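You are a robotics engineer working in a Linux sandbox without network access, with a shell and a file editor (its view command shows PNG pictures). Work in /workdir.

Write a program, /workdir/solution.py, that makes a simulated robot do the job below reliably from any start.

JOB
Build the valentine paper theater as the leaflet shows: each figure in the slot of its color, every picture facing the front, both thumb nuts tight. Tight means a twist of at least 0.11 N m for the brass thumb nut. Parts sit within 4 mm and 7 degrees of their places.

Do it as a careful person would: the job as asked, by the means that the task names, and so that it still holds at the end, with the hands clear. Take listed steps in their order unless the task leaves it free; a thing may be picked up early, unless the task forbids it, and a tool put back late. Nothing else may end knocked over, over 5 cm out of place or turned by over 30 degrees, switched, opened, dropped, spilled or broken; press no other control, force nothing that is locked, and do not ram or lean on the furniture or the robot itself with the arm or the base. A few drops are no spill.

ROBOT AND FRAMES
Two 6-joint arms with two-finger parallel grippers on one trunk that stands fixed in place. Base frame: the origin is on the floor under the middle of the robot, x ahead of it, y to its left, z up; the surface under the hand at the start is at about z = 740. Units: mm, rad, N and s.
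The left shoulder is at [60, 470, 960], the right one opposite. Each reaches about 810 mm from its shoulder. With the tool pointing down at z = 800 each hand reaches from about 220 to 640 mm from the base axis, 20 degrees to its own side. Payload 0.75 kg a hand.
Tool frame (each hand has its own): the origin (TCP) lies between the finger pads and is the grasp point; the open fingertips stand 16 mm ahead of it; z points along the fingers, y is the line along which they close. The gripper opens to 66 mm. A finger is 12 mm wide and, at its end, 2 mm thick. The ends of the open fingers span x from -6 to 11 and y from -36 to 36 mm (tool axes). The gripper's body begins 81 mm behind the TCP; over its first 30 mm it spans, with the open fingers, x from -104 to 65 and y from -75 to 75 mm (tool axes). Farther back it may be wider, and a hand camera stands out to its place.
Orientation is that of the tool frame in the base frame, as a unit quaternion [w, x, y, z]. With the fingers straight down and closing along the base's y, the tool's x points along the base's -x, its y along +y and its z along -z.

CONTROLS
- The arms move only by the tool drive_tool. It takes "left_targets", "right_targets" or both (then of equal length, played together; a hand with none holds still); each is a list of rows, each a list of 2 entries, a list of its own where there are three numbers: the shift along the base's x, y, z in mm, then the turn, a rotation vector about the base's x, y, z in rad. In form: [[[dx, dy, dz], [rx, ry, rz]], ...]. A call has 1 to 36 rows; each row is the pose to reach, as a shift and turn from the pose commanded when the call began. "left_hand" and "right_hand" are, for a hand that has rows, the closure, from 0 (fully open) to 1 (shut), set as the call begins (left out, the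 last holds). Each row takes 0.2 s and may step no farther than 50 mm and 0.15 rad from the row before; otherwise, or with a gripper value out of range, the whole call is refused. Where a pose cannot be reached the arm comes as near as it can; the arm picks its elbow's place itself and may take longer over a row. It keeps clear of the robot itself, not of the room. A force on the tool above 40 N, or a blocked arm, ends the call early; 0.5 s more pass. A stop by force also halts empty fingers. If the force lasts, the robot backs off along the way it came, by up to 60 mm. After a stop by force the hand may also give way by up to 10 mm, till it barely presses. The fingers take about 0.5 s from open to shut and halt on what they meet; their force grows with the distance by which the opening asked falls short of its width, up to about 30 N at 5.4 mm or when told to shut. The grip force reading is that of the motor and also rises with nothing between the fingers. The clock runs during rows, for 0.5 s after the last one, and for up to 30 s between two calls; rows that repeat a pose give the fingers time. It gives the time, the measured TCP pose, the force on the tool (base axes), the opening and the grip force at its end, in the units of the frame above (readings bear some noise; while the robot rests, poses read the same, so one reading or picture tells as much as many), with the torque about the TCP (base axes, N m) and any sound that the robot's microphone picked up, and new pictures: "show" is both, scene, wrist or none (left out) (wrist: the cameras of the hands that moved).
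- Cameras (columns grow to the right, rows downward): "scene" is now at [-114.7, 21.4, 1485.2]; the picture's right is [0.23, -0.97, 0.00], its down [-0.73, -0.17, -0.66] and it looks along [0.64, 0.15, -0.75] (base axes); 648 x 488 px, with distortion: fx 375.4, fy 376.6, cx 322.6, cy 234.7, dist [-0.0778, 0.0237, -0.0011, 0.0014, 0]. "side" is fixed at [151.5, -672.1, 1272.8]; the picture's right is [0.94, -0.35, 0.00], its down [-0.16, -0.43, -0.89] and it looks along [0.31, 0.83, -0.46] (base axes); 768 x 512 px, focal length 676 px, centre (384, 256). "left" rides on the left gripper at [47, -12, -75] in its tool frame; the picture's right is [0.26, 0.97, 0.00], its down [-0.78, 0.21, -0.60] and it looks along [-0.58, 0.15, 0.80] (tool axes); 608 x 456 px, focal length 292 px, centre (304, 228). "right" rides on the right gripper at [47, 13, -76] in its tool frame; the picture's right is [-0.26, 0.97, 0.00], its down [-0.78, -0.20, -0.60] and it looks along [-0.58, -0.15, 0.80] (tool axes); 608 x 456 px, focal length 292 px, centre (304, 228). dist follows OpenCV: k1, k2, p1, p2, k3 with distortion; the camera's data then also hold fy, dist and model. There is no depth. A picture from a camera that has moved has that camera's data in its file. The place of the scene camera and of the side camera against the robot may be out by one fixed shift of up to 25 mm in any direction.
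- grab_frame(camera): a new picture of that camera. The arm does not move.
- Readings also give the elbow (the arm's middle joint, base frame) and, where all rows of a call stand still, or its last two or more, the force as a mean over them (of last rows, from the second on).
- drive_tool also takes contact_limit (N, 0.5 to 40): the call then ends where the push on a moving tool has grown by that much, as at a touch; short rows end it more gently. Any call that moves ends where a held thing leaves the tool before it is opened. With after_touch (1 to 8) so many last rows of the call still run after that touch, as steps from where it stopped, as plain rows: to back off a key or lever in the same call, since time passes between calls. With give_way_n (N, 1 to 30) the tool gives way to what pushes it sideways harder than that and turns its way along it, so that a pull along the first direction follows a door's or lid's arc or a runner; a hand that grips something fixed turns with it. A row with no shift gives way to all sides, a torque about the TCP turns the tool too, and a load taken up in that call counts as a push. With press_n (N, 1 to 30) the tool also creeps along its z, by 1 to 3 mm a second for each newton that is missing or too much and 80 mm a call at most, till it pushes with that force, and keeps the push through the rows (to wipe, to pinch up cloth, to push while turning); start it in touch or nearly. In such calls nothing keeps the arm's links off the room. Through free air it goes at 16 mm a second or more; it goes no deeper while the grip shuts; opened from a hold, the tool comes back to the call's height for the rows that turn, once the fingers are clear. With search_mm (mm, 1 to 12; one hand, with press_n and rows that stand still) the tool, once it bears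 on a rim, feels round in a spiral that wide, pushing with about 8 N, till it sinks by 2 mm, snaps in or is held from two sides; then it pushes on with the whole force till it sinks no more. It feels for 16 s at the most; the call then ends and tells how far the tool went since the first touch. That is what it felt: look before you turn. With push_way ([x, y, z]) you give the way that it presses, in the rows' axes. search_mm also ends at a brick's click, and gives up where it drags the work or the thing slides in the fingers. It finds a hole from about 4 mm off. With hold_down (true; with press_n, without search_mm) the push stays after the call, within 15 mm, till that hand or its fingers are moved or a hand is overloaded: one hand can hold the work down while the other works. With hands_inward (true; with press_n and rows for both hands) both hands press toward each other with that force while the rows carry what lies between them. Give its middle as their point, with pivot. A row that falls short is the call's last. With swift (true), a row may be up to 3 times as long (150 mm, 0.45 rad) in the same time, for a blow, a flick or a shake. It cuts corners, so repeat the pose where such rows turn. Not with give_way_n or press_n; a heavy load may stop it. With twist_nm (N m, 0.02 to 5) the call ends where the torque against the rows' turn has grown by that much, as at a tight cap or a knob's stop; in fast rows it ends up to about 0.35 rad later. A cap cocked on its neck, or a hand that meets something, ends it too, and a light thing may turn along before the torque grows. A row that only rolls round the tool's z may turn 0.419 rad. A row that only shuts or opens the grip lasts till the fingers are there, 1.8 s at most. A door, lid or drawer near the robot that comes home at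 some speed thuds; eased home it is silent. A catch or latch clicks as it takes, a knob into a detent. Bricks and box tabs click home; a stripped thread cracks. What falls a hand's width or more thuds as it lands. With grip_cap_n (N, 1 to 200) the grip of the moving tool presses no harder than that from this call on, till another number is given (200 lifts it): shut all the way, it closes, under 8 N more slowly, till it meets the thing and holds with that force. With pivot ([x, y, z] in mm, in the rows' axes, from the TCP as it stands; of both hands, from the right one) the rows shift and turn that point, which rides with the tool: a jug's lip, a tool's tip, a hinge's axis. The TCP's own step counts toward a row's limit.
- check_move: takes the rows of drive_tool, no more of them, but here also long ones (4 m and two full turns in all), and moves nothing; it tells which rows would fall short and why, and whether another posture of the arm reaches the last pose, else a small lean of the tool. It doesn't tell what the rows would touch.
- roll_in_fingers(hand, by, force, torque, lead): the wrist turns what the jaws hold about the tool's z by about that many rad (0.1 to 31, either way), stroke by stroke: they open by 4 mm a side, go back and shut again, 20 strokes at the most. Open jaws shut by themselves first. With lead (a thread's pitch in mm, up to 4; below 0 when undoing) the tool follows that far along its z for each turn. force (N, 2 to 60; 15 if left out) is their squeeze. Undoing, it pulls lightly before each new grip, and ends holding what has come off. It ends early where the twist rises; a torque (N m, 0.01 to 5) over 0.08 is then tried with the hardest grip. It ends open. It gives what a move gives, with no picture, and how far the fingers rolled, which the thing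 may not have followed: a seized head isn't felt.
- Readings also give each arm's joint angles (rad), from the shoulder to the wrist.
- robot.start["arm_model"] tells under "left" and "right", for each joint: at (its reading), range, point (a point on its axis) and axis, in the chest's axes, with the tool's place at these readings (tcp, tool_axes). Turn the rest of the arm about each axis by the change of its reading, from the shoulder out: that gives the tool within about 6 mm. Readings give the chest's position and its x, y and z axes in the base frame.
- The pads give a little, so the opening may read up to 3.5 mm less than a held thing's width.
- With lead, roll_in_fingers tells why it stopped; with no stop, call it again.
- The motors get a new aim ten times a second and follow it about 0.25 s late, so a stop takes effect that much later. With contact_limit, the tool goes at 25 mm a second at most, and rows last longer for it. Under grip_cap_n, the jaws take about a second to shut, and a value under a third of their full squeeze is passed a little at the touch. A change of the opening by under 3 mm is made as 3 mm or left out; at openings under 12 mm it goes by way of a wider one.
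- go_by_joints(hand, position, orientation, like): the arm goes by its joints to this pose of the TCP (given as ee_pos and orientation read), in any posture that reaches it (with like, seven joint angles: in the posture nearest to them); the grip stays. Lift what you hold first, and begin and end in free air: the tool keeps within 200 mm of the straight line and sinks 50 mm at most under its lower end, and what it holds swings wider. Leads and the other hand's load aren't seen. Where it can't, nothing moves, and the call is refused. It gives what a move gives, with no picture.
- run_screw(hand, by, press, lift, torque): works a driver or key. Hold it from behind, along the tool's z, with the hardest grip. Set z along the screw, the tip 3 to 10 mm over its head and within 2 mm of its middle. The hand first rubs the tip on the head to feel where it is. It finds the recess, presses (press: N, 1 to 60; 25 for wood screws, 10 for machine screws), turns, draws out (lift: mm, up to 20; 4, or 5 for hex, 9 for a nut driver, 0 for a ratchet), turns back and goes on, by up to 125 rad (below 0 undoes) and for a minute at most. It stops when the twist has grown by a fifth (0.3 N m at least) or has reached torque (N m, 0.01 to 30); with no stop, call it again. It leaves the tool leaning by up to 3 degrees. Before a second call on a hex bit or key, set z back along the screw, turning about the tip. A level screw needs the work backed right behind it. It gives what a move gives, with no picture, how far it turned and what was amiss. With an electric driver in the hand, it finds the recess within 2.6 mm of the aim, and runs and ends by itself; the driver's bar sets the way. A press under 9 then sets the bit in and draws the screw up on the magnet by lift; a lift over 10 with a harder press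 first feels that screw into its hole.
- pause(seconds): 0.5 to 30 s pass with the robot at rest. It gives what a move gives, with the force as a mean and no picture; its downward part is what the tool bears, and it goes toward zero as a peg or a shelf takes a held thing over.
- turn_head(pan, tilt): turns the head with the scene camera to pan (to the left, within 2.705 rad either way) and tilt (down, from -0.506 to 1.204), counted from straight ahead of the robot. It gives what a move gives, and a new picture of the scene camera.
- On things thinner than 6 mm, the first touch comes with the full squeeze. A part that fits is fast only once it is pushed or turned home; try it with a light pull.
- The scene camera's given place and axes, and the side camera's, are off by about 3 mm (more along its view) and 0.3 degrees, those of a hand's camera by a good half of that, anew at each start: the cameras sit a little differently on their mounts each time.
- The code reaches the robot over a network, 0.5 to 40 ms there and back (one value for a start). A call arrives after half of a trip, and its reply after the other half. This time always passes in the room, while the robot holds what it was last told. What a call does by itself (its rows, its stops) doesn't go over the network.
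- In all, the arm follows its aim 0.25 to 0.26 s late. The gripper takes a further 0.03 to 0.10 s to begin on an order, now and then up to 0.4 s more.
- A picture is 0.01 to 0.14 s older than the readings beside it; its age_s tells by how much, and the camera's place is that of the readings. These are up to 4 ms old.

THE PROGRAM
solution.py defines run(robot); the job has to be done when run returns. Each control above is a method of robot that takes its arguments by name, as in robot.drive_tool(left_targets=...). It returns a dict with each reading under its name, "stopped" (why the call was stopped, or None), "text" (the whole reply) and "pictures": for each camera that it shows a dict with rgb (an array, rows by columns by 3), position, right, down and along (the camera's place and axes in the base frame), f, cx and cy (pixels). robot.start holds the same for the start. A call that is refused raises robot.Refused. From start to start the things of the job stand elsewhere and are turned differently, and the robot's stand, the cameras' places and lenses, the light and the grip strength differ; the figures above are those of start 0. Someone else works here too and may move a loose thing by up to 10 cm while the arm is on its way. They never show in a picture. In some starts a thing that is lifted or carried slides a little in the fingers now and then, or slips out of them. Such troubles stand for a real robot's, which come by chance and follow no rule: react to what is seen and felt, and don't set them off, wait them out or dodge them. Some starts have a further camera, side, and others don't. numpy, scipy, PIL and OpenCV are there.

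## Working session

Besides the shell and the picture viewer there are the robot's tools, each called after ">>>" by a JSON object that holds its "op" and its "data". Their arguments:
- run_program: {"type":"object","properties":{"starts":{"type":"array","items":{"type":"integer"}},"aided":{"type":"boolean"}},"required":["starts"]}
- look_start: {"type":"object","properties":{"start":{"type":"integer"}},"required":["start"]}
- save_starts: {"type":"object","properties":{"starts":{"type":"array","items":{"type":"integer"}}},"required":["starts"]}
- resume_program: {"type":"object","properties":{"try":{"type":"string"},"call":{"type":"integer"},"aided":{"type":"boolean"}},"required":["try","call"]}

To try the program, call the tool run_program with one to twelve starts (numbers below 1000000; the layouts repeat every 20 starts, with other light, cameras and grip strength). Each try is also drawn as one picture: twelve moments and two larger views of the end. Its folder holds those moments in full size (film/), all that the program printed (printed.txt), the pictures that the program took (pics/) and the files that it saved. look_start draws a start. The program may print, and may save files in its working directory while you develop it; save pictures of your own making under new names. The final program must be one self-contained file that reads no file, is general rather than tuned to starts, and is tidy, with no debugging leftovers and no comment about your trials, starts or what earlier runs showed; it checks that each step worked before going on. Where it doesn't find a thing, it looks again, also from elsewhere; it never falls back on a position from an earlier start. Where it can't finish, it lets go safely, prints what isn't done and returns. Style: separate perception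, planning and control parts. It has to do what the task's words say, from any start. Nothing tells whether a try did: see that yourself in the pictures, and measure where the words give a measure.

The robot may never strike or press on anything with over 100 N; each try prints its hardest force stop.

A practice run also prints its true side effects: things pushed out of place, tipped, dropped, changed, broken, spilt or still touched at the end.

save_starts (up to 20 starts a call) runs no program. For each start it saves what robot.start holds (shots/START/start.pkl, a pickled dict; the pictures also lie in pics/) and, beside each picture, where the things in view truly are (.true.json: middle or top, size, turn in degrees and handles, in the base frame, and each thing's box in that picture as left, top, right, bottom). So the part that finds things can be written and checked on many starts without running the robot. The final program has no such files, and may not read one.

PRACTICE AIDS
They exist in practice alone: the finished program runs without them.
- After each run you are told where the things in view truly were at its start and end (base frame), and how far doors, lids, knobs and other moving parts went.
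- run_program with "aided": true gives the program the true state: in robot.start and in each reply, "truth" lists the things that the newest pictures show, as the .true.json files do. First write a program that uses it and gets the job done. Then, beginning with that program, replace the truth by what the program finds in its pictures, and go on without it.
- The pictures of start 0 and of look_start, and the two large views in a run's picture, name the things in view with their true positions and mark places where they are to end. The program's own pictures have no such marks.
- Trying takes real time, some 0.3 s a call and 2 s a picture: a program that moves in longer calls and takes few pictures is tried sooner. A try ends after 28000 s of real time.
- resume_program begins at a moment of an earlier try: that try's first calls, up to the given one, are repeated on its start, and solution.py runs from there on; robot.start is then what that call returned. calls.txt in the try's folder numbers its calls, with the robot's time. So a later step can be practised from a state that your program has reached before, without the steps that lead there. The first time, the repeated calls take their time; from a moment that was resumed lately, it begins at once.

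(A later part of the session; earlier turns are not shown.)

```bash
cd /workdir; cat src/d_vision.py src/e_belief.py src/f_arm.py
```

```text
# ============================================================================
# Perception: drawing the model into a camera and fitting it to the edges seen
# ============================================================================

OPPONENT = np.array([[0.25, 0.25, 0.25], [0.7, 0.0, -0.7], [-0.45, 0.9, -0.45]], np.float32)


def given_pose(picture):
    axes = np.array([picture["right"], picture["down"], picture["along"]], float).T
    return pose(picture["position"], turn(turn_vector(axes)))


class View:
    """A picture without lens distortion, and the pose believed for its camera."""

    def __init__(self, picture, camera):
        self.camera, self.pose = camera, camera.pose
        self.f, self.centre = float(picture["f"]), np.array([picture["cx"], picture["cy"]], float) - 0.5
        rgb = np.ascontiguousarray(picture["rgb"])
        if picture.get("dist") is not None:
            lens = np.array([[self.f, 0, self.centre[0]], [0, picture.get("fy", self.f), self.centre[1]], [0, 0, 1]])
            plain = lens.copy()
            plain[1, 1] = self.f
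            rgb = cv2.undistort(rgb, lens, np.array(picture["dist"], float), None, plain)
        self.rgb = rgb
        self.height, self.width = rgb.shape[:2]
        self.channels = cv2.GaussianBlur(rgb.astype(np.float32) @ OPPONENT.T, (0, 0), 0.6)
        self.robot = self.robot_mask()

    def robot_mask(self):
        """The large, nearly black areas: fingers and arms."""
        smooth = cv2.blur(self.rgb, (3, 3)).astype(np.float32)
        bright = smooth.max(2)
        limit = 0.4 * np.percentile(bright, 90)
        dark = (bright < limit) & (smooth[..., 0] - smooth[..., 2] < 0.2 * limit)
        dark = cv2.morphologyEx(dark.astype(np.uint8), cv2.MORPH_OPEN, np.ones((7, 7), np.uint8))
        return cv2.dilate(dark, np.ones((7, 7), np.uint8)) > 0

    def pixels(self, in_camera):
        return self.f * in_camera[..., :2] / np.maximum(in_camera[..., 2:], 1e-3) + self.centre

    def project(self, points):
        return self.pixels(apply(inverse(self.pose), points))

    def on_level(self, pixels, height):
        rays = np.c_[(np.atleast_2d(pixels) - self.centre) / self.f, np.ones(len(np.atleast_2d(pixels)))]
        rays = rays @ self.pose[:3, :3].T
        return self.pose[:3, 3] + rays * ((height - self.pose[2, 3]) / rays[:, 2:])

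    def inside(self, pixels, margin=2):
        return ((pixels >= margin) & (pixels < np.array([self.width, self.height]) - 1 - margin)).all(-1)


def look_up(image, pixels):
    index = np.rint(pixels).astype(int)
    return image[np.clip(index[..., 1], 0, image.shape[0] - 1), np.clip(index[..., 0], 0, image.shape[1] - 1)]


def interpolate(image, pixels):
    pixels = pixels.astype(np.float32)
    return cv2.remap(image, pixels[..., 0], pixels[..., 1], cv2.INTER_CUBIC, borderMode=cv2.BORDER_REPLICATE)


def clip_near(corners, near=8.0):
    kept = []
    for a, b in zip(corners, np.roll(corners, -1, 0)):
        if a[2] >= near:
            kept.append(a)
        if (a[2] >= near) != (b[2] >= near):
            kept.append(a + (b - a) * (near - a[2]) / (b[2] - a[2]))
    return np.array(kept)


class Drawing:
    """The bodies as a camera would see them: at each pixel the number of a face, and its colour."""

    def __init__(self, view, bodies):
        size = np.array([view.width, view.height])
        self.nearness = np.zeros((view.height, view.width), np.float32)
        self.face = np.zeros((view.height, view.width), np.int32)
        self.first = {}
        colours = [np.array([[130.0, 118.0, 110.0]])]
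        to_camera = inverse(view.pose)
        for body in bodies:
            shape, frame = body.shape, to_camera @ body.pose
            self.first[body] = first = sum(len(c) for c in colours)
            upward = shape.normals @ body.pose[2, :3]
            colours.append(shape.colours * (0.68 + 0.32 * upward[:, None]))
            corners, normals = apply(frame, shape.corners), shape.normals @ frame[:3, :3].T
            distance = (normals * corners[shape.starts[:-1]]).sum(1)
            for k in np.flatnonzero(distance < -1e-3):
                own = corners[shape.starts[k]:shape.starts[k + 1]]
                if own[:, 2].min() < 8:
                    own = clip_near(own)
                    if len(own) < 3:
                        continue
                outline = view.pixels(own)
                low = np.clip(np.floor(outline.min(0)), 0, size).astype(int)
                high = np.clip(np.ceil(outline.max(0)) + 1, 0, size).astype(int)
                if (high <= low).any():
                    continue
                mask = np.zeros((high - low)[::-1], np.uint8)
                cv2.fillPoly(mask, [np.rint((outline - low) * 16).astype(np.int32)], 1, shift=4)
                plane = normals[k] / distance[k]
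                across, down = ((np.arange(low[i], high[i], dtype=np.float32) - view.centre[i]) / view.f for i in (0, 1))
                near = np.minimum(plane[0] * across + (plane[1] * down + plane[2])[:, None], 1 / own[:, 2].min())
                near *= 1 + 0.002 * shape.faces[k][3]
                window = np.s_[low[1]:high[1], low[0]:high[0]]
                front = (mask > 0) & (near > self.nearness[window])
                self.nearness[window][front] = near[front]
                self.face[window][front] = first + k
        self.colours = np.concatenate(colours)

    def covered_by(self, body):
        return (self.face >= self.first[body]) & (self.face < self.first[body] + len(body.shape.faces))


class Edges:
    """The visible outline points of some bodies, each with the image edges found near it."""

    CANDIDATES = 4

    def __init__(self, view, drawing, bodies, spacing=3.0):
        self.view = view
        found = [self.visible(drawing, body, spacing) for body in bodies]
        self.body = np.concatenate([np.full(len(f[0]), k) for k, f in enumerate(found)])
        self.index, self.point, self.pixel, self.normal, self.contrast = (np.concatenate(part) for part in zip(*found))
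        self.offset, self.strength = np.zeros((2, len(self.pixel), self.CANDIDATES))

    def visible(self, drawing, body, spacing):
        view, samples = self.view, body.shape.samples
        frame = inverse(view.pose) @ body.pose
        points = apply(frame, samples[:, :3])
        pixel = view.pixels(points)
        index = np.flatnonzero((points[:, 2] > 15) & view.inside(pixel, 4))
        samples, points, pixel = samples[index], points[index], pixel[index]
        inward, tangent = (view.pixels(points + 0.1 * samples[:, k:k + 3] @ frame[:3, :3].T) - pixel for k in (3, 6))
        normal = unit(np.c_[-tangent[:, 1], tangent[:, 0]])
        normal *= -np.sign((normal * inward).sum(1, keepdims=True))
        inner, outer = pixel - 1.3 * normal, pixel + 1.6 * normal
        own, other = look_up(drawing.face, inner), look_up(drawing.face, outer)
        contrast = (drawing.colours[other] - drawing.colours[own]) @ OPPONENT.T
        keep = ((own == drawing.first[body] + samples[:, 9]) & (np.linalg.norm(contrast, axis=1) > 14)
                & (look_up(drawing.nearness, outer) * points[:, 2] < 1.06) & ~look_up(view.robot, pixel))
        keep = np.flatnonzero(keep)
        cells = np.floor(pixel[keep] / spacing).astype(int) @ [1, 4096]
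        keep = keep[np.unique(cells, return_index=True)[1]]
        return index[keep], apply(body.pose, samples[keep, :3]), pixel[keep], normal[keep], contrast[keep]

    def search(self, reach):
        """Along each normal, the strongest colour steps that go the way the model expects."""
        along = np.arange(-np.ceil(reach) - 2, reach + 2.6, 0.5)
        line = self.pixel[:, None] + along[None, :, None] * self.normal[:, None]
        sideways = np.c_[-self.normal[:, 1], self.normal[:, 0]][:, None]
        profile = sum(interpolate(self.view.channels, line + s * sideways) for s in (-1, 0, 1)) / 3
        slope = (profile[:, 2:] - profile[:, :-2])
        size = np.linalg.norm(self.contrast, axis=1)[:, None]
        response = np.einsum("nsc,nc->ns", slope, self.contrast) / size
        match = np.clip(response / (np.linalg.norm(slope, axis=2) + 1e-6), 0, 1)
        usable = self.view.inside(line[:, 1:-1]) & ~look_up(self.view.robot, line[:, 1:-1])
        before, here, after = response[:, :-2], response[:, 1:-1], response[:, 2:]
        peak = (here > before) & (here >= after) & (here > 2.0) & usable[:, 1:-1]
        strength = np.where(peak, np.clip(here / (0.17 * size + 2), 0, 1) ** 2 * match[:, 1:-1] ** 3, 0)
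        offset = along[2:-2] + 0.25 * (before - after) / np.minimum(before - 2 * here + after, -1e-6)
        best = np.argsort(-strength, 1)[:, :self.CANDIDATES]
        self.strength = np.take_along_axis(strength, best, 1)
        self.offset = np.where(self.strength > 0, np.take_along_axis(offset, best, 1), 0)

    def slopes(self):
        """For each point, the pixels that it moves along its normal for each unit of a small motion in the world."""
        points = apply(inverse(self.view.pose), self.point)
        depth = points[:, 2:]
        gradient = np.c_[self.normal, -(self.normal * points[:, :2]).sum(1, keepdims=True) / depth] * self.view.f / depth
        gradient = gradient @ self.view.pose[:3, :3].T
        return np.c_[gradient, np.cross(self.point, gradient)]

    def best_guess(self, slopes, reach, count=3000):
        """Of many random values of the unknowns, the one that brings the most points onto image edges."""
        rng = np.random.default_rng(0)
        some = rng.permutation(len(slopes))[:300]
        _, size, ways = np.linalg.svd(slopes[some], full_matrices=False)
        ways = ways[size > 0.5 * np.sqrt(len(some))]
        effect = (slopes[some] @ ways.T).astype(np.float32)
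        offset, strength = self.offset[some].astype(np.float32), self.strength[some].astype(np.float32)
        values = np.zeros(len(ways))
        for shrink in (1.1, 0.4, 0.15):
            width = max(1.5, reach * shrink / 6)
            trials = (values + shrink * rng.normal(size=(count, len(ways))) * (np.arange(count) > 0)[:, None]).astype(np.float32)
            moved = trials @ effect.T
            score = np.zeros_like(moved)
            for k in range(self.CANDIDATES):
                np.maximum(score, strength[:, k] / (1 + ((offset[:, k] - moved) / width) ** 2), out=score)
            values = trials[np.argmax(score.sum(1) - 0.3 * (trials ** 2).sum(1))]
        return values @ ways, width

    def solve(self, slopes, centre, reach, guess):
        """The likeliest unknowns (each a priori normal about `centre`), their information and each point's agreement."""
        values, width = self.best_guess(slopes, reach) if guess else (np.zeros(len(centre)), max(reach / 3, 0.8))
        for width in np.r_[np.geomspace(width, 0.7, 6), 0.7, 0.7]:
            miss = self.offset - (slopes @ values)[:, None]
            share = self.strength * np.exp(-0.5 * (miss / width) ** 2)
            share /= share.sum(1, keepdims=True) + 0.08
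            weight = share / (1.4 * width) ** 2
            information = slopes.T @ (slopes * weight.sum(1, keepdims=True)) + np.eye(len(values))
            values = values + np.linalg.solve(information, slopes.T @ (weight * miss).sum(1) + centre - values)
        return values, information, share.sum(1)


# ============================================================================
# Perception: one Kalman filter over the poses of all things and the arms' errors
# ============================================================================

class Belief:
    MODEL_ERROR = np.array([0.12, 0.12, 0.12, 0.0015, 0.0015, 0.0015])

    def __init__(self):
        self.members = []
        self.covariance = np.zeros((0, 0))

    def join(self, member, spread):
        size = len(self.covariance)
        self.members.append(member)
        self.covariance = np.pad(self.covariance, (0, len(spread)))
        self.covariance[size:, size:] = np.diag(np.square(spread))
        return slice(size, size + len(spread))

    def transform(self, place, rows):
        """Replace the errors at `place` by these combinations of all errors."""
        self.covariance[place] = rows @ self.covariance
        self.covariance[:, place] = self.covariance @ rows.T

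    def snapshot(self):
        return self.covariance.copy(), [member.state.copy() for member in self.members]

    def restore(self, snapshot):
        self.covariance = snapshot[0].copy()
        for member, state in zip(self.members, snapshot[1]):
            member.state = state.copy()

    def fit(self, view, bodies, drawn):
        """Correct the belief by the outlines of `bodies` in a picture that shows `drawn`.

        Returns for each body the number of its outline points in view and the part of them that agree.
        """
        variance, axes = np.linalg.eigh(self.covariance)
        root = axes[:, variance > 1e-12] * np.sqrt(variance[variance > 1e-12])
        count = root.shape[1]
        applied, reach, rounds = np.zeros(count), None, 0
        while reach is None or reach > 3 or rounds < 2:
            view.pose = view.camera.pose
            edges = Edges(view, Drawing(view, drawn), bodies)
            if len(edges.pixel) < 8:
                return {body: (0, 0.0) for body in bodies}
            moves, camera = edges.slopes(), view.camera.motions()
            slopes = np.zeros((len(moves), count + 6 * len(bodies)))
            for k, body in enumerate(bodies):
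                own = edges.body == k
                slopes[own, :count] = moves[own] @ ((body.motions() - camera) @ root)
                slopes[own, count + 6 * k:count + 6 * k + 6] = moves[own] @ adjoint(body.pose) * self.MODEL_ERROR
            if reach is None:
                reach = np.clip(3 * np.percentile(np.linalg.norm(slopes, axis=1), 90), 3, 70)
            else:
                reach = max(3, reach / 3.5)
            edges.search(reach)
            values, information, agrees = edges.solve(slopes, np.r_[-applied, np.zeros(6 * len(bodies))], reach,
                                                         guess=rounds == 0 and reach > 4)
            change = root @ values[:count]
            for member in self.members:
                member.correct(change[member.place])
            applied += values[:count]
            rounds += 1
        view.pose = view.camera.pose
        self.covariance = root @ np.linalg.inv(information)[:count, :count] @ root.T
        self.last = edges, agrees, applied  # dev
        counts, sums = (np.bincount(edges.body, weights, len(bodies)) for weights in (None, agrees))
        return dict(zip(bodies, zip(counts, sums / np.maximum(counts, 1))))


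def agreement(seen):
    """Of all the outline points that a fit reports, the part that agrees with the picture."""
    return sum(count * share for count, share in seen.values()) / (sum(count for count, _ in seen.values()) + 5)


def six_spreads(shift, degrees):
    return np.r_[np.broadcast_to(shift, 3), np.broadcast_to(degrees, 3) * DEG]


class Body:
    """A rigid thing whose pose is kept relative to what carries it."""

    def __init__(self, belief, name, shape, local, parent=None, shift=0.0, degrees=0.0):
        self.belief, self.name, self.shape, self.parent = belief, name, shape, parent
        self.state = np.array(local, float)
        self.place = belief.join(self, six_spreads(shift, degrees))

    @property
    def pose(self):
        return self.state if self.parent is None else self.parent.pose @ self.state

    def motions(self):
        """Its motion in the world for each unit of each error in the belief."""
        result = np.zeros((6, len(self.belief.covariance))) if self.parent is None else self.parent.motions()
        result[:, self.place] += adjoint(self.pose)
        return result

    def correct(self, change):
        self.state = self.state @ step(change)

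    def put(self, parent, local, shift, degrees):
        """Forget where it was and believe it to be at this place."""
        self.parent, self.state = parent, np.array(local, float)
        self.belief.transform(self.place, np.zeros((6, len(self.belief.covariance))))
        self.loosen(shift, degrees)

    def hand_to(self, parent):
        """From now on it moves with `parent`."""
        here, own = self.pose, self.motions()
        self.belief.transform(self.place, adjoint(inverse(here)) @ (own if parent is None else own - parent.motions()))
        self.parent, self.state = parent, here if parent is None else inverse(parent.pose) @ here

    def rename(self, like):
        """Take one of its turns that look the same for its pose."""
        self.belief.transform(self.place, adjoint(inverse(like)) @ np.eye(len(self.belief.covariance))[self.place])
        self.state = self.state @ like

    def rides_on(self, other):
        return self is other or isinstance(self.parent, Body) and self.parent.rides_on(other)

    def loosen(self, shift, degrees, frame=None):
        """It may have moved by about this much along and about the axes of `frame`, or its own."""
        root = (np.eye(6) if frame is None else adjoint(inverse(self.pose) @ frame)) * six_spreads(shift, degrees)
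        self.belief.covariance[self.place, self.place] += root @ root.T

    def spread(self, other=None):
        """How well its pose is known, against another body or the world."""
        rows = adjoint(inverse(self.pose)) @ (self.motions() - (0 if other is None else other.motions()))
        return np.sqrt(np.abs(np.diag(rows @ self.belief.covariance @ rows.T)))


# ============================================================================
# Perception: where an arm truly is, from its motors' readings
# ============================================================================

SIDES = {"left": 1.0, "right": -1.0}
SHOULDER, UPPER_ARM, FOREARM, HAND = np.array([60.0, 470.0, 960.0]), np.array([59.55, 0.0, 300.0]), 300.0, 199.7
JOINT_LOW, JOINT_HIGH = np.array([[-3.05, -1.81, 0.035, -3.05, -1.83, -3.05], [3.05, 1.22, 3.10, 3.05, 2.19, 3.05]])
WRIST_TO_TOOL = turn(EY * np.pi / 2)
DOWN = np.diag([-1.0, 1.0, -1.0])


def chain(side, joints):
    """The tool's pose in the base frame, with each joint's axis and a point on it."""
    shoulder = SHOULDER * (1, side, 1)
    waist = turn(EZ * -side * joints[0])
    upper = waist @ turn(EY * joints[1])
    elbow = shoulder + upper @ UPPER_ARM
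    fore = upper @ turn(EY * (joints[2] - np.pi / 2))
    wrist = elbow + fore[:, 0] * FOREARM
    rolled = fore @ turn(EX * -side * joints[3])
    hand = rolled @ turn(EY * joints[4]) @ turn(EX * -side * joints[5])
    axes = np.array([-side * EZ, waist[:, 1], waist[:, 1], -side * fore[:, 0], rolled[:, 1], -side * hand[:, 0]])
    return pose(wrist + hand[:, 0] * HAND, hand @ WRIST_TO_TOOL), axes, np.array([shoulder, shoulder, elbow, wrist, wrist, wrist])


def joints_for(side, tool):
    """The joint angles for a tool pose in the base frame; out of reach, those of the stretched arm."""
    wrist = tool[:3, 3] - tool[:3, 2] * HAND - SHOULDER * (1, side, 1)
    upper, bend = np.linalg.norm(UPPER_ARM), np.arctan2(UPPER_ARM[0], UPPER_ARM[2])
    span = min(np.linalg.norm(wrist), upper + FOREARM - 1e-6)
    bearing = np.arctan2(wrist[1], wrist[0])
    shoulder = (np.arctan2(np.hypot(*wrist[:2]), wrist[2]) - bend
                - np.arccos((upper ** 2 + span ** 2 - FOREARM ** 2) / (2 * upper * span)))
    elbow = np.pi + bend - np.arccos((upper ** 2 + FOREARM ** 2 - span ** 2) / (2 * upper * FOREARM))
    rest = (turn(EZ * bearing) @ turn(EY * (shoulder + elbow - np.pi / 2))).T @ tool[:3, :3] @ WRIST_TO_TOOL.T
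    return np.array([-side * bearing, shoulder, elbow, -side * np.arctan2(rest[1, 0], -rest[2, 0]),
                     np.arccos(np.clip(rest[0, 0], -1, 1)), -side * np.arctan2(rest[0, 1], rest[0, 2])])


def weight_on(side, joints):
    """Roughly the torque of the arm's weight about each joint, in N m."""
    tool, axes, points = chain(side, joints)
    shoulder, _, elbow, wrist = points[:4]
    masses = [(1, 0.8, shoulder + 0.75 * (elbow - shoulder)), (2, 0.75, (elbow + wrist) / 2),
              (5, 0.8, apply(tool, (-10, 0, 70 - HAND)))]
    return sum(mass * 9.81e-3 * (np.cross(centre - points, -EZ) * axes).sum(1) * (np.arange(6) <= link)
               for link, mass, centre in masses)


def read_pose(reply, name):
    w, x, y, z = reply[name + "_orientation"]
    return pose(reply[name + "_ee_pos"], Rotation.from_quat([x, y, z, w]).as_matrix())


class Arm:
    """Each joint is off its reading by an offset, a sag under weight, some play and a rest that changes as it moves."""

    SHIFT, OFFSET, SAG, PLAY, REST = slice(0, 3), slice(3, 9), slice(9, 15), slice(15, 21), slice(21, 27)
    REST_SPREAD = np.array([1.5, 1.5, 1.5, 3, 3, 3]) * 1e-3

    def __init__(self, belief, trunk, name, start):
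        self.belief, self.trunk, self.name, self.side = belief, trunk, name, SIDES[name]
        self.state = np.zeros(27)
        self.place = belief.join(self, np.r_[3, 3, 3, np.array([20, 15, 15, 55, 35, 55, 0, 1, 2, 6, 6, 0, 1, 1, 1, 2, 2, 2]) * 1e-3,
                                             self.REST_SPREAD])
        self.joints, self.sense = np.delete(start[name + "_joint angles"], 2), np.zeros(6)
        self.read(start)
        mount = inverse(self.reading) @ given_pose(start["pictures"][name])
        self.camera = Body(belief, name + " camera", None, mount, self, 1.5, 0.2)

    def read(self, reply):
        """Take in a reply. The tool's pose gives the joint angles more finely than their own readings do."""
        reading, joints = read_pose(reply, self.name), np.delete(reply[self.name + "_joint angles"], 2)
        self.opening, self.twist = reply[self.name + "_gripper_width"], reading[:3, 2] @ reply[self.name + "_ft_torque"]
        self.force = np.array(reply[self.name + "_force"])  # dev
        finer = joints_for(self.side, reading)
        joints = np.where(np.abs(finer - joints) < 0.02, finer, joints)
        moved = joints - self.joints
        self.sense = np.clip(self.sense + moved / 0.004, -1, 1)
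        kept = np.exp(-np.abs(moved).max() / 0.5)
        rest = np.arange(self.place.start, self.place.stop)[self.REST]
        self.state[self.REST] *= kept
        self.belief.covariance[rest] *= kept
        self.belief.covariance[:, rest] *= kept
        self.belief.covariance[rest, rest] += (1 - kept ** 2) * self.REST_SPREAD ** 2
        self.reading, self.joints, self.weight = reading, joints, weight_on(self.side, joints)
        self.posed = None

    def errors(self, weight, sense):
        return self.state[self.OFFSET] + self.state[self.SAG] * weight + self.state[self.PLAY] * sense + self.state[self.REST]

    @property
    def base(self):
        return self.trunk.pose @ pose(self.state[self.SHIFT])

    def true_chain(self):
        key = self.state.tobytes()
        if self.posed is None or self.posed[0] != key:
            self.posed = key, chain(self.side, self.joints + self.errors(self.weight, self.sense))
        return self.posed[1]

    @property
    def pose(self):
        return self.base @ self.true_chain()[0]

    def motions(self):
        _, axes, points = self.true_chain()
        turns = np.c_[np.cross(points, axes), axes].T
        result = self.trunk.motions()
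        result[:, self.place] += adjoint(self.base) @ np.c_[np.eye(6, 3), turns, turns * self.weight, turns * self.sense, turns]
        return result

    def correct(self, change):
        self.state = self.state + change

    def joints_to_reach(self, tool, sense=None):
        """The readings at which the tool truly has this pose in the world."""
        true = joints_for(self.side, inverse(self.base) @ tool)
        weight = weight_on(self.side, true - self.errors(self.weight, 0))
        return true - self.errors(weight, self.sense if sense is None else sense)

    def pose_at(self, joints):
        return self.base @ chain(self.side, joints + self.errors(weight_on(self.side, joints), self.sense))[0]
```

```bash
cd /workdir; cat src/g_world.py src/h_plan.py
```

```text
# ============================================================================
# Perception: the things on the board, and finding them
# ============================================================================

def from_above(view, image, level, x_range, y_range, cell):
    """An image of the view as it lies on a level plane: rows along x, columns along y."""
    x, y = np.meshgrid(np.arange(*x_range, cell), np.arange(*y_range, cell), indexing="ij")
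    points = apply(inverse(view.pose), np.dstack([x, y, np.full(x.shape, level)]))
    pixels = np.where(points[..., 2:] > 10, view.pixels(points), -10).astype(np.float32)
    return cv2.remap(image, pixels[..., 0], pixels[..., 1], cv2.INTER_LINEAR)


def best_places(evidence, footprint, headings, cell, rim, gap):
    """Score a footprint at every cell and heading: evidence inside it counts for it, evidence round it against it."""
    half = int(np.linalg.norm(footprint, axis=1).max() / cell + rim / cell + 2)
    padded = np.pad(evidence.astype(np.float32), half)
    scores = []
    for angle in headings:
        inside = np.zeros((2 * half + 1,) * 2, np.uint8)
        corners = footprint @ turn(EZ * angle)[:2, :2].T / cell + half
        cv2.fillPoly(inside, [np.rint(corners[:, ::-1] * 16).astype(np.int32)], 1, shift=4)
        outside = cv2.distanceTransform(1 - inside, cv2.DIST_L2, 3) * cell
        around = (outside > gap) & (outside < rim)
        kernel = 0.5 * (inside / inside.sum() - around / around.sum())
        scores.append(cv2.matchTemplate(padded, kernel.astype(np.float32), cv2.TM_CCORR))
    return np.max(scores, 0), np.asarray(headings)[np.argmax(scores, 0)]


def strangeness(view, drawing):
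    """Where the mat or the table should show: 1 where something else does, -1 where they do. Elsewhere 0."""
    rgb = cv2.GaussianBlur(view.rgb.astype(np.float32), (0, 0), 0.8) + 8
    tint, bright = rgb / rgb.sum(2, keepdims=True), rgb.sum(2)
    drawn = drawing.colours[drawing.face]
    drawn /= drawn.sum(2, keepdims=True)
    strange, known = np.ones(bright.shape, np.float32), np.zeros(bright.shape, bool)
    for ground in (MAT, TABLE, WOOD):
        there = (np.abs(drawn - np.divide(ground, sum(ground))).sum(2) < 0.004) & ~view.robot
        if there.sum() > 200:
            unlike = np.maximum(np.linalg.norm(tint - np.median(tint[there], 0), axis=2) / 0.038,
                                (bright / np.percentile(bright[there], 75) - 1) / 0.25)
            near = cv2.dilate(there.astype(np.uint8), np.ones((5, 5), np.uint8)) > 0
            strange[near] = np.minimum(strange, 2 * unlike - 2)[near]
            known |= there
    known = cv2.erode(known.astype(np.uint8), np.ones((3, 3), np.uint8)) > 0
    return np.maximum(strange, -1) * known


Doubt = namedtuple("Doubt", "body shift degrees frame", defaults=[None])


class World:
    def __init__(self, start):
        belief = self.belief = Belief()
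        self.trunk = Body(belief, "trunk", None, pose())
        self.head = Body(belief, "head camera", None, pose(), self.trunk)
        self.arms = {name: Arm(belief, self.trunk, name, start) for name in SIDES}
        self.table = Body(belief, "table", table_shape(), pose())
        self.board = Body(belief, "board", board_shape(), pose())
        self.stage = Body(belief, "stage", stage_shape(), pose(STAGE_HOME), None, (2, 2, 0), (0, 0, 1))
        parts = [Body(belief, name, cut_out_shape(*look), pose((*stand, 752)), None, (0.2, 0.2, 0.1), (0.5, 1.5, 0.5))
                 for name, (stand, _, *look) in CUT_OUTS.items()]
        parts += [Body(belief, name, flat_shape(*look), pose((*stand, 751)), None, (0.2, 0.2, 0.1), (0.1, 1.5, 0.1))
                  for name, (stand, _, *look) in FLATS.items()]
        parts += [Body(belief, name + " wall", wall_shape(), wall_pose(side, *WALL_STAND, 763), None, (0.2, 0.2, 0.1), (1, 0.1, 0.2))
                  for name, side in SIDES.items()]
        parts += [Body(belief, "roof", roof_shape(), pose())]
        parts += [Body(belief, name + " nut", nut_shape(), pose()) for name in SIDES]
        self.fingers = [Body(belief, "finger", finger_shape(side), pose()) for side in (1, -1)]
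        self.parts = {part.name: part for part in parts}
        self.unplaced = {self.parts[name] for name in ("roof", "left nut", "right nut")}

    def drawn(self):
        return [self.table, self.board, self.stage] + [part for part in self.parts.values() if part not in self.unplaced]

    def held_by(self, arm):
        return next((part for part in self.parts.values() if part.parent is arm), None)

    def other(self, arm):
        return next(one for one in self.arms.values() if one is not arm)

    def see(self, view, *doubts):
        """Take in a picture. A doubted body that does not show where it is believed to be is sought farther off."""
        belief, drawn = self.belief, self.drawn()
        groups = [[body for body in drawn if body.rides_on(doubt.body)] for doubt in doubts]
        seen = belief.fit(view, [body for body in drawn[1:] if not any(body in group for group in groups)], drawn)
        for doubt, group in zip(doubts, groups):
            before = belief.snapshot()
            near = belief.fit(view, group, drawn)
            if agreement(near) < 0.7:
                after = belief.snapshot()
                belief.restore(before)
                doubt.body.loosen(*doubt[1:])
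                far = belief.fit(view, group, drawn)
                if agreement(far) > agreement(near) + 0.12:
                    say('   WIDE', doubt.body.name, agreement(near), agreement(far), six(inverse(after[1][belief.members.index(doubt.body)]) @ doubt.body.state))  # dev
                    near = far
                else:
                    belief.restore(after)
            seen.update(near)
        keep(view, drawn)  # dev
        return seen

    def slide_stage(self, place, about):
        """The stage was pulled to about this place by a hand at that point."""
        self.stage.put(None, pose((*place[:2, 3], STAGE_TOP), turn(EZ * heading(place))), 0, 0)
        self.stage.loosen((1.5, 1.5, 0), (0, 0, 2.5), pose(about))

    def likely_places(self, view, footprint, level, headings, count):
        """The places on and round the board at which something of this outline and height shows, the best first."""
        cell, x_range, y_range = 2.0, (-240, 180), (-420, 420)
        evidence = from_above(view, strangeness(view, Drawing(view, self.drawn())), level, x_range, y_range, cell)
        score, angle = best_places(evidence, footprint, headings, cell, 12, 5)
        for _ in range(count):
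            row, column = np.unravel_index(np.argmax(score), score.shape)
            yield score[row, column], pose((x_range[0] + row * cell, y_range[0] + column * cell, 0), turn(EZ * angle[row, column]))
            cv2.circle(score, (int(column), int(row)), 12, -9.0, -1)

    def find_loose(self, view, part):
        """Seek the roof or a nut in a picture."""
        is_roof = part is self.parts["roof"]
        footprint, level = (rectangle((0, 0), ROOF_SIZE), 15) if is_roof else (circle((0, 0), NUT_WIDTH), 8)
        before, best = self.belief.snapshot(), (0.0, None)
        self.unplaced.add(part)
        for score, place in list(self.likely_places(view, footprint, BOARD_TOP + level, np.arange(0, 180 if is_roof else 1, 4) * DEG, 3)):
            self.belief.restore(before)
            foot = BOARD_TOP if (np.abs(place[:2, 3]) < np.divide(BOARD_SIZE, 2)).all() else TABLE_TOP
            if is_roof:
                part.put(None, shifted(place, EZ * (BOARD_TOP + 7)), (3, 3, 2), (4, 6, 2))
            else:
                part.put(None, shifted(place, EZ * foot), (3, 3, 0), 0)
            merit = score + agreement(self.belief.fit(view, [part], self.drawn() + [part]))
            say('   candidate', part.name, score, merit, six(part.pose))  # dev
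            if merit > best[0]:
                best = merit, self.belief.snapshot()
        self.belief.restore(best[1] if best[0] > 1.0 else before)
        if best[0] > 1.0:
            self.unplaced.remove(part)

    def calibrate_camera(self, arm, view):
        """Fit a hand camera's mount to the outlines of its fingers."""
        for finger, side in zip(self.fingers, (1, -1)):
            finger.put(arm, pose((0, side * arm.opening / 2, 0)), 0, 0)
        view.robot = np.zeros_like(view.robot)
        return self.belief.fit(view, self.fingers, self.fingers)

    def find_board(self, picture):
        """Place the robot against the board, which the head camera finds by its blue mat."""
        self.trunk.put(None, pose(), 0, 0)
        self.head.put(self.trunk, given_pose(picture), 13, 0.3)
        view = View(picture, self.head)
        red, _, blue = np.moveaxis(cv2.blur(view.rgb, (3, 3)).astype(np.float32), 2, 0)
        evidence = np.clip(((blue - red) / (blue + red + 20) + 0.05) * 10, -1, 1) * ~view.robot
        cell, x_range, y_range = 5, (100, 950), (-700, 700)
        score, angle = best_places(from_above(view, evidence, BOARD_TOP, x_range, y_range, cell),
                                   rectangle((0, 0), BOARD_SIZE), np.arange(-24, 25, 3) * DEG, cell, 30, 0)
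        row, column = np.unravel_index(np.argmax(score), score.shape)
        board = pose((x_range[0] + row * cell, y_range[0] + column * cell, 0), turn(EZ * angle[row, column]))
        self.trunk.put(None, inverse(board), 0, 0)
        self.trunk.loosen((20, 20, 2), (0, 0, 2), pose())
        return view, score[row, column], self.belief.fit(view, self.drawn()[1:], self.drawn())


def wall_pose(side, x, apart, height):
    return pose((x, side * apart, height), turn(EZ * (side < 0) * np.pi))


# ============================================================================
# Planning: reach, room for the hand, and places to look from
# ============================================================================

REACH = 598.0


def skin(sections, spacing):
    """Points over a solid given by rectangular sections (z, least x, most x, least y, most y)."""
    points = []
    for first, second in zip(sections, sections[1:]):
        for z, x0, x1, y0, y1 in np.linspace(first, second, int(abs(first[0] - second[0]) / spacing) + 2):
            xs, ys = (np.linspace(low, high, int((high - low) / spacing) + 2) for low, high in ((x0, x1), (y0, y1)))
            lid = z in (sections[0][0], sections[-1][0])
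            points += [(x, y, z) for x in xs for y in ys if lid or x in (x0, x1) or y in (y0, y1)]
    return np.unique(points, axis=0)


FINGER_SKIN = np.r_[skin([(16.7, -3, 8.6, 0, 2.2), (5, -6, 11, 0, 7.5), (-15, -14, 17, 2, 17)], 4),
                    skin([(-15, -14, 17, 2, 17), (-45, -24, 26, 5, 27), (-72, -26, 26, 5, 27)], 9)]
PALM_SKIN = np.r_[skin([(-72, -28, 26, -76, 76), (-100, -38, 32, -76, 76)], 11),
                  skin([(-90, -110, -70, -24, 24), (-137, -110, -70, -24, 24)], 16),
                  skin([(-100, -43, 22, -24, 24), (-140, -43, 43, -43, 43), (-225, -36, 36, -36, 36)], 18)]
CAMERA_SKIN = skin([(-70, 30, 65, 0, 25), (-98, 30, 65, 0, 25)], 9)


def hand_points(arm, tool, opening):
    finger = FINGER_SKIN + EY * opening / 2
    return apply(tool, np.r_[finger, finger * (1, -1, 1), PALM_SKIN, CAMERA_SKIN * (1, -arm.side, 1)])


def arm_points(arm, tool, opening):
    """Points over the hand and the forearm, in the world."""
    elbow, wrist = apply(arm.base, chain(arm.side, joints_for(arm.side, inverse(arm.base) @ tool))[2][2:4])
    across = unit(np.cross(wrist - elbow, EZ))
    around = 36 * np.array([across, -across, np.cross(across, unit(wrist - elbow)), -np.cross(across, unit(wrist - elbow))])
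    return np.r_[hand_points(arm, tool, opening), (np.linspace(wrist, elbow, 12)[:, None] + around).reshape(-1, 3)]


def room(points, bodies, enough):
    """The least distance from the points to the bodies, up to what is enough."""
    least = enough
    for body in bodies:
        local = apply(inverse(body.pose), points)
        boxes = body.shape.boxes
        local = local[((local > boxes[:, 0].min(0) - least) & (local < boxes[:, 1].max(0) + least)).all(1)]
        if len(local):
            beyond = np.maximum(boxes[:, None, 0] - local, local - boxes[:, None, 1])
            least = min(least, (np.linalg.norm(np.maximum(beyond, 0), axis=2) + np.minimum(beyond.max(2), 0)).min())
    return least


def wrist_spare(arm, tool):
    """How many mm the wrist could still go out."""
    return REACH - np.linalg.norm(tool[:3, 3] - tool[:3, 2] * HAND - apply(arm.base, SHOULDER * (1, arm.side, 1)))


def spare_reach(arm, tool):
    """The same, but below zero where a joint cannot take the pose."""
    spare = wrist_spare(arm, tool)
    if spare > 0:
        joints = joints_for(arm.side, inverse(arm.base) @ tool) - arm.state[arm.OFFSET]
        if (joints < JOINT_LOW + 0.1).any() or (joints > JOINT_HIGH - 0.1).any() or joints[4] < 0.2:
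            return -100.0
    return spare


def leaning(bearing, tilt, roll):
    """Fingers down, rolled about the vertical, then tilted so that they point toward this bearing."""
    return turn(tilt * np.array([np.sin(bearing), -np.cos(bearing), 0])) @ turn(EZ * roll) @ DOWN


def looking_at(arm, target, bearing, tilt, distance):
    """The tool pose, leaning this way, from which its camera has the target straight ahead."""
    tool = pose(rotation=leaning(bearing, tilt, bearing))
    return shifted(tool, target - apply(tool @ arm.camera.state, (0, 0, distance)))


class Trouble(Exception):
    """A step that did not work."""


def load_points(part, local):
    """Points over a part that is held at this place in the tool frame."""
    boxes = [skin([(low[2], low[0], high[0], low[1], high[1]), (high[2], low[0], high[0], low[1], high[1])], 12)
             for low, high in part.shape.boxes]
    return apply(local, np.concatenate(boxes))


def within_reach(arm, tool):
    """The pose, drawn toward the shoulder as far as the arm needs."""
    inward = unit((apply(arm.base, SHOULDER * (1, arm.side, 1)) - apply(tool, (0, 0, -HAND))) * (1, 1, 0))
    for _ in range(3):
        tool = shifted(tool, inward * np.clip(-spare_reach(arm, tool), 0, 40))
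    return tool


def route(world, arm, start, goal):
    """Two poses, over the start and over the goal, between which the arm can swing freely."""
    held = world.held_by(arm)
    bodies = [body for body in world.drawn() if body is not held]
    load = np.zeros((0, 3)) if held is None else load_points(held, held.state)
    other = world.other(arm)
    in_the_way = cKDTree(arm_points(other, other.pose, other.opening))
    keep_off = min(20.0, in_the_way.query(arm_points(arm, start, arm.opening))[0].min() - 4)

    def free(tool):
        points = np.r_[arm_points(arm, tool, arm.opening), apply(tool, load)]
        return room(points, bodies, 20) > 18 and in_the_way.query(points, distance_upper_bound=25)[0].min() > keep_off

    for level in np.arange(min(start[2, 3], goal[2, 3]), 1200, 20):
        ends = [within_reach(arm, shifted(tool, EZ * (level - tool[2, 3]))) if level > tool[2, 3] else tool for tool in (start, goal)]
        first, last = (arm.joints_to_reach(tool) for tool in ends)
        count = int(np.abs(last - first).max() / 0.04) + 2
        if all(free(arm.pose_at(joints)) for joints in np.linspace(first, last, count)):
            return ends
    raise Trouble("no free way for the %s hand" % arm.name)


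def viewpoint(world, arm, target, busy, normal):
    """A pose from which this arm's camera sees the target, as squarely as may be, past the points of the busy arm."""
    in_the_way = cKDTree(busy)
    tools = [looking_at(arm, target, -arm.side * bearing * DEG, tilt * DEG, distance)
             for bearing in range(-15, 106, 15) for tilt in (-5, 10, 25, 40) for distance in (160, 190, 220, 260, 310)]

    def merit(tool):
        sight = (tool @ arm.camera.state)[:3, 3] - target
        return (0.3 + abs(unit(sight) @ normal)) / np.linalg.norm(sight)

    for tool in sorted(tools, key=merit, reverse=True):
        if spare_reach(arm, tool) > 5:
            points = arm_points(arm, tool, 66)
            sight = np.linspace((tool @ arm.camera.state)[:3, 3], target, 40)[:-6]
            if (room(points, world.drawn(), 25) > 20 and in_the_way.query(points)[0].min() > 35
                    and in_the_way.query(sight)[0].min() > 12 and room(sight[:-4], world.drawn(), 5) > 0):
                return tool
    return None
```

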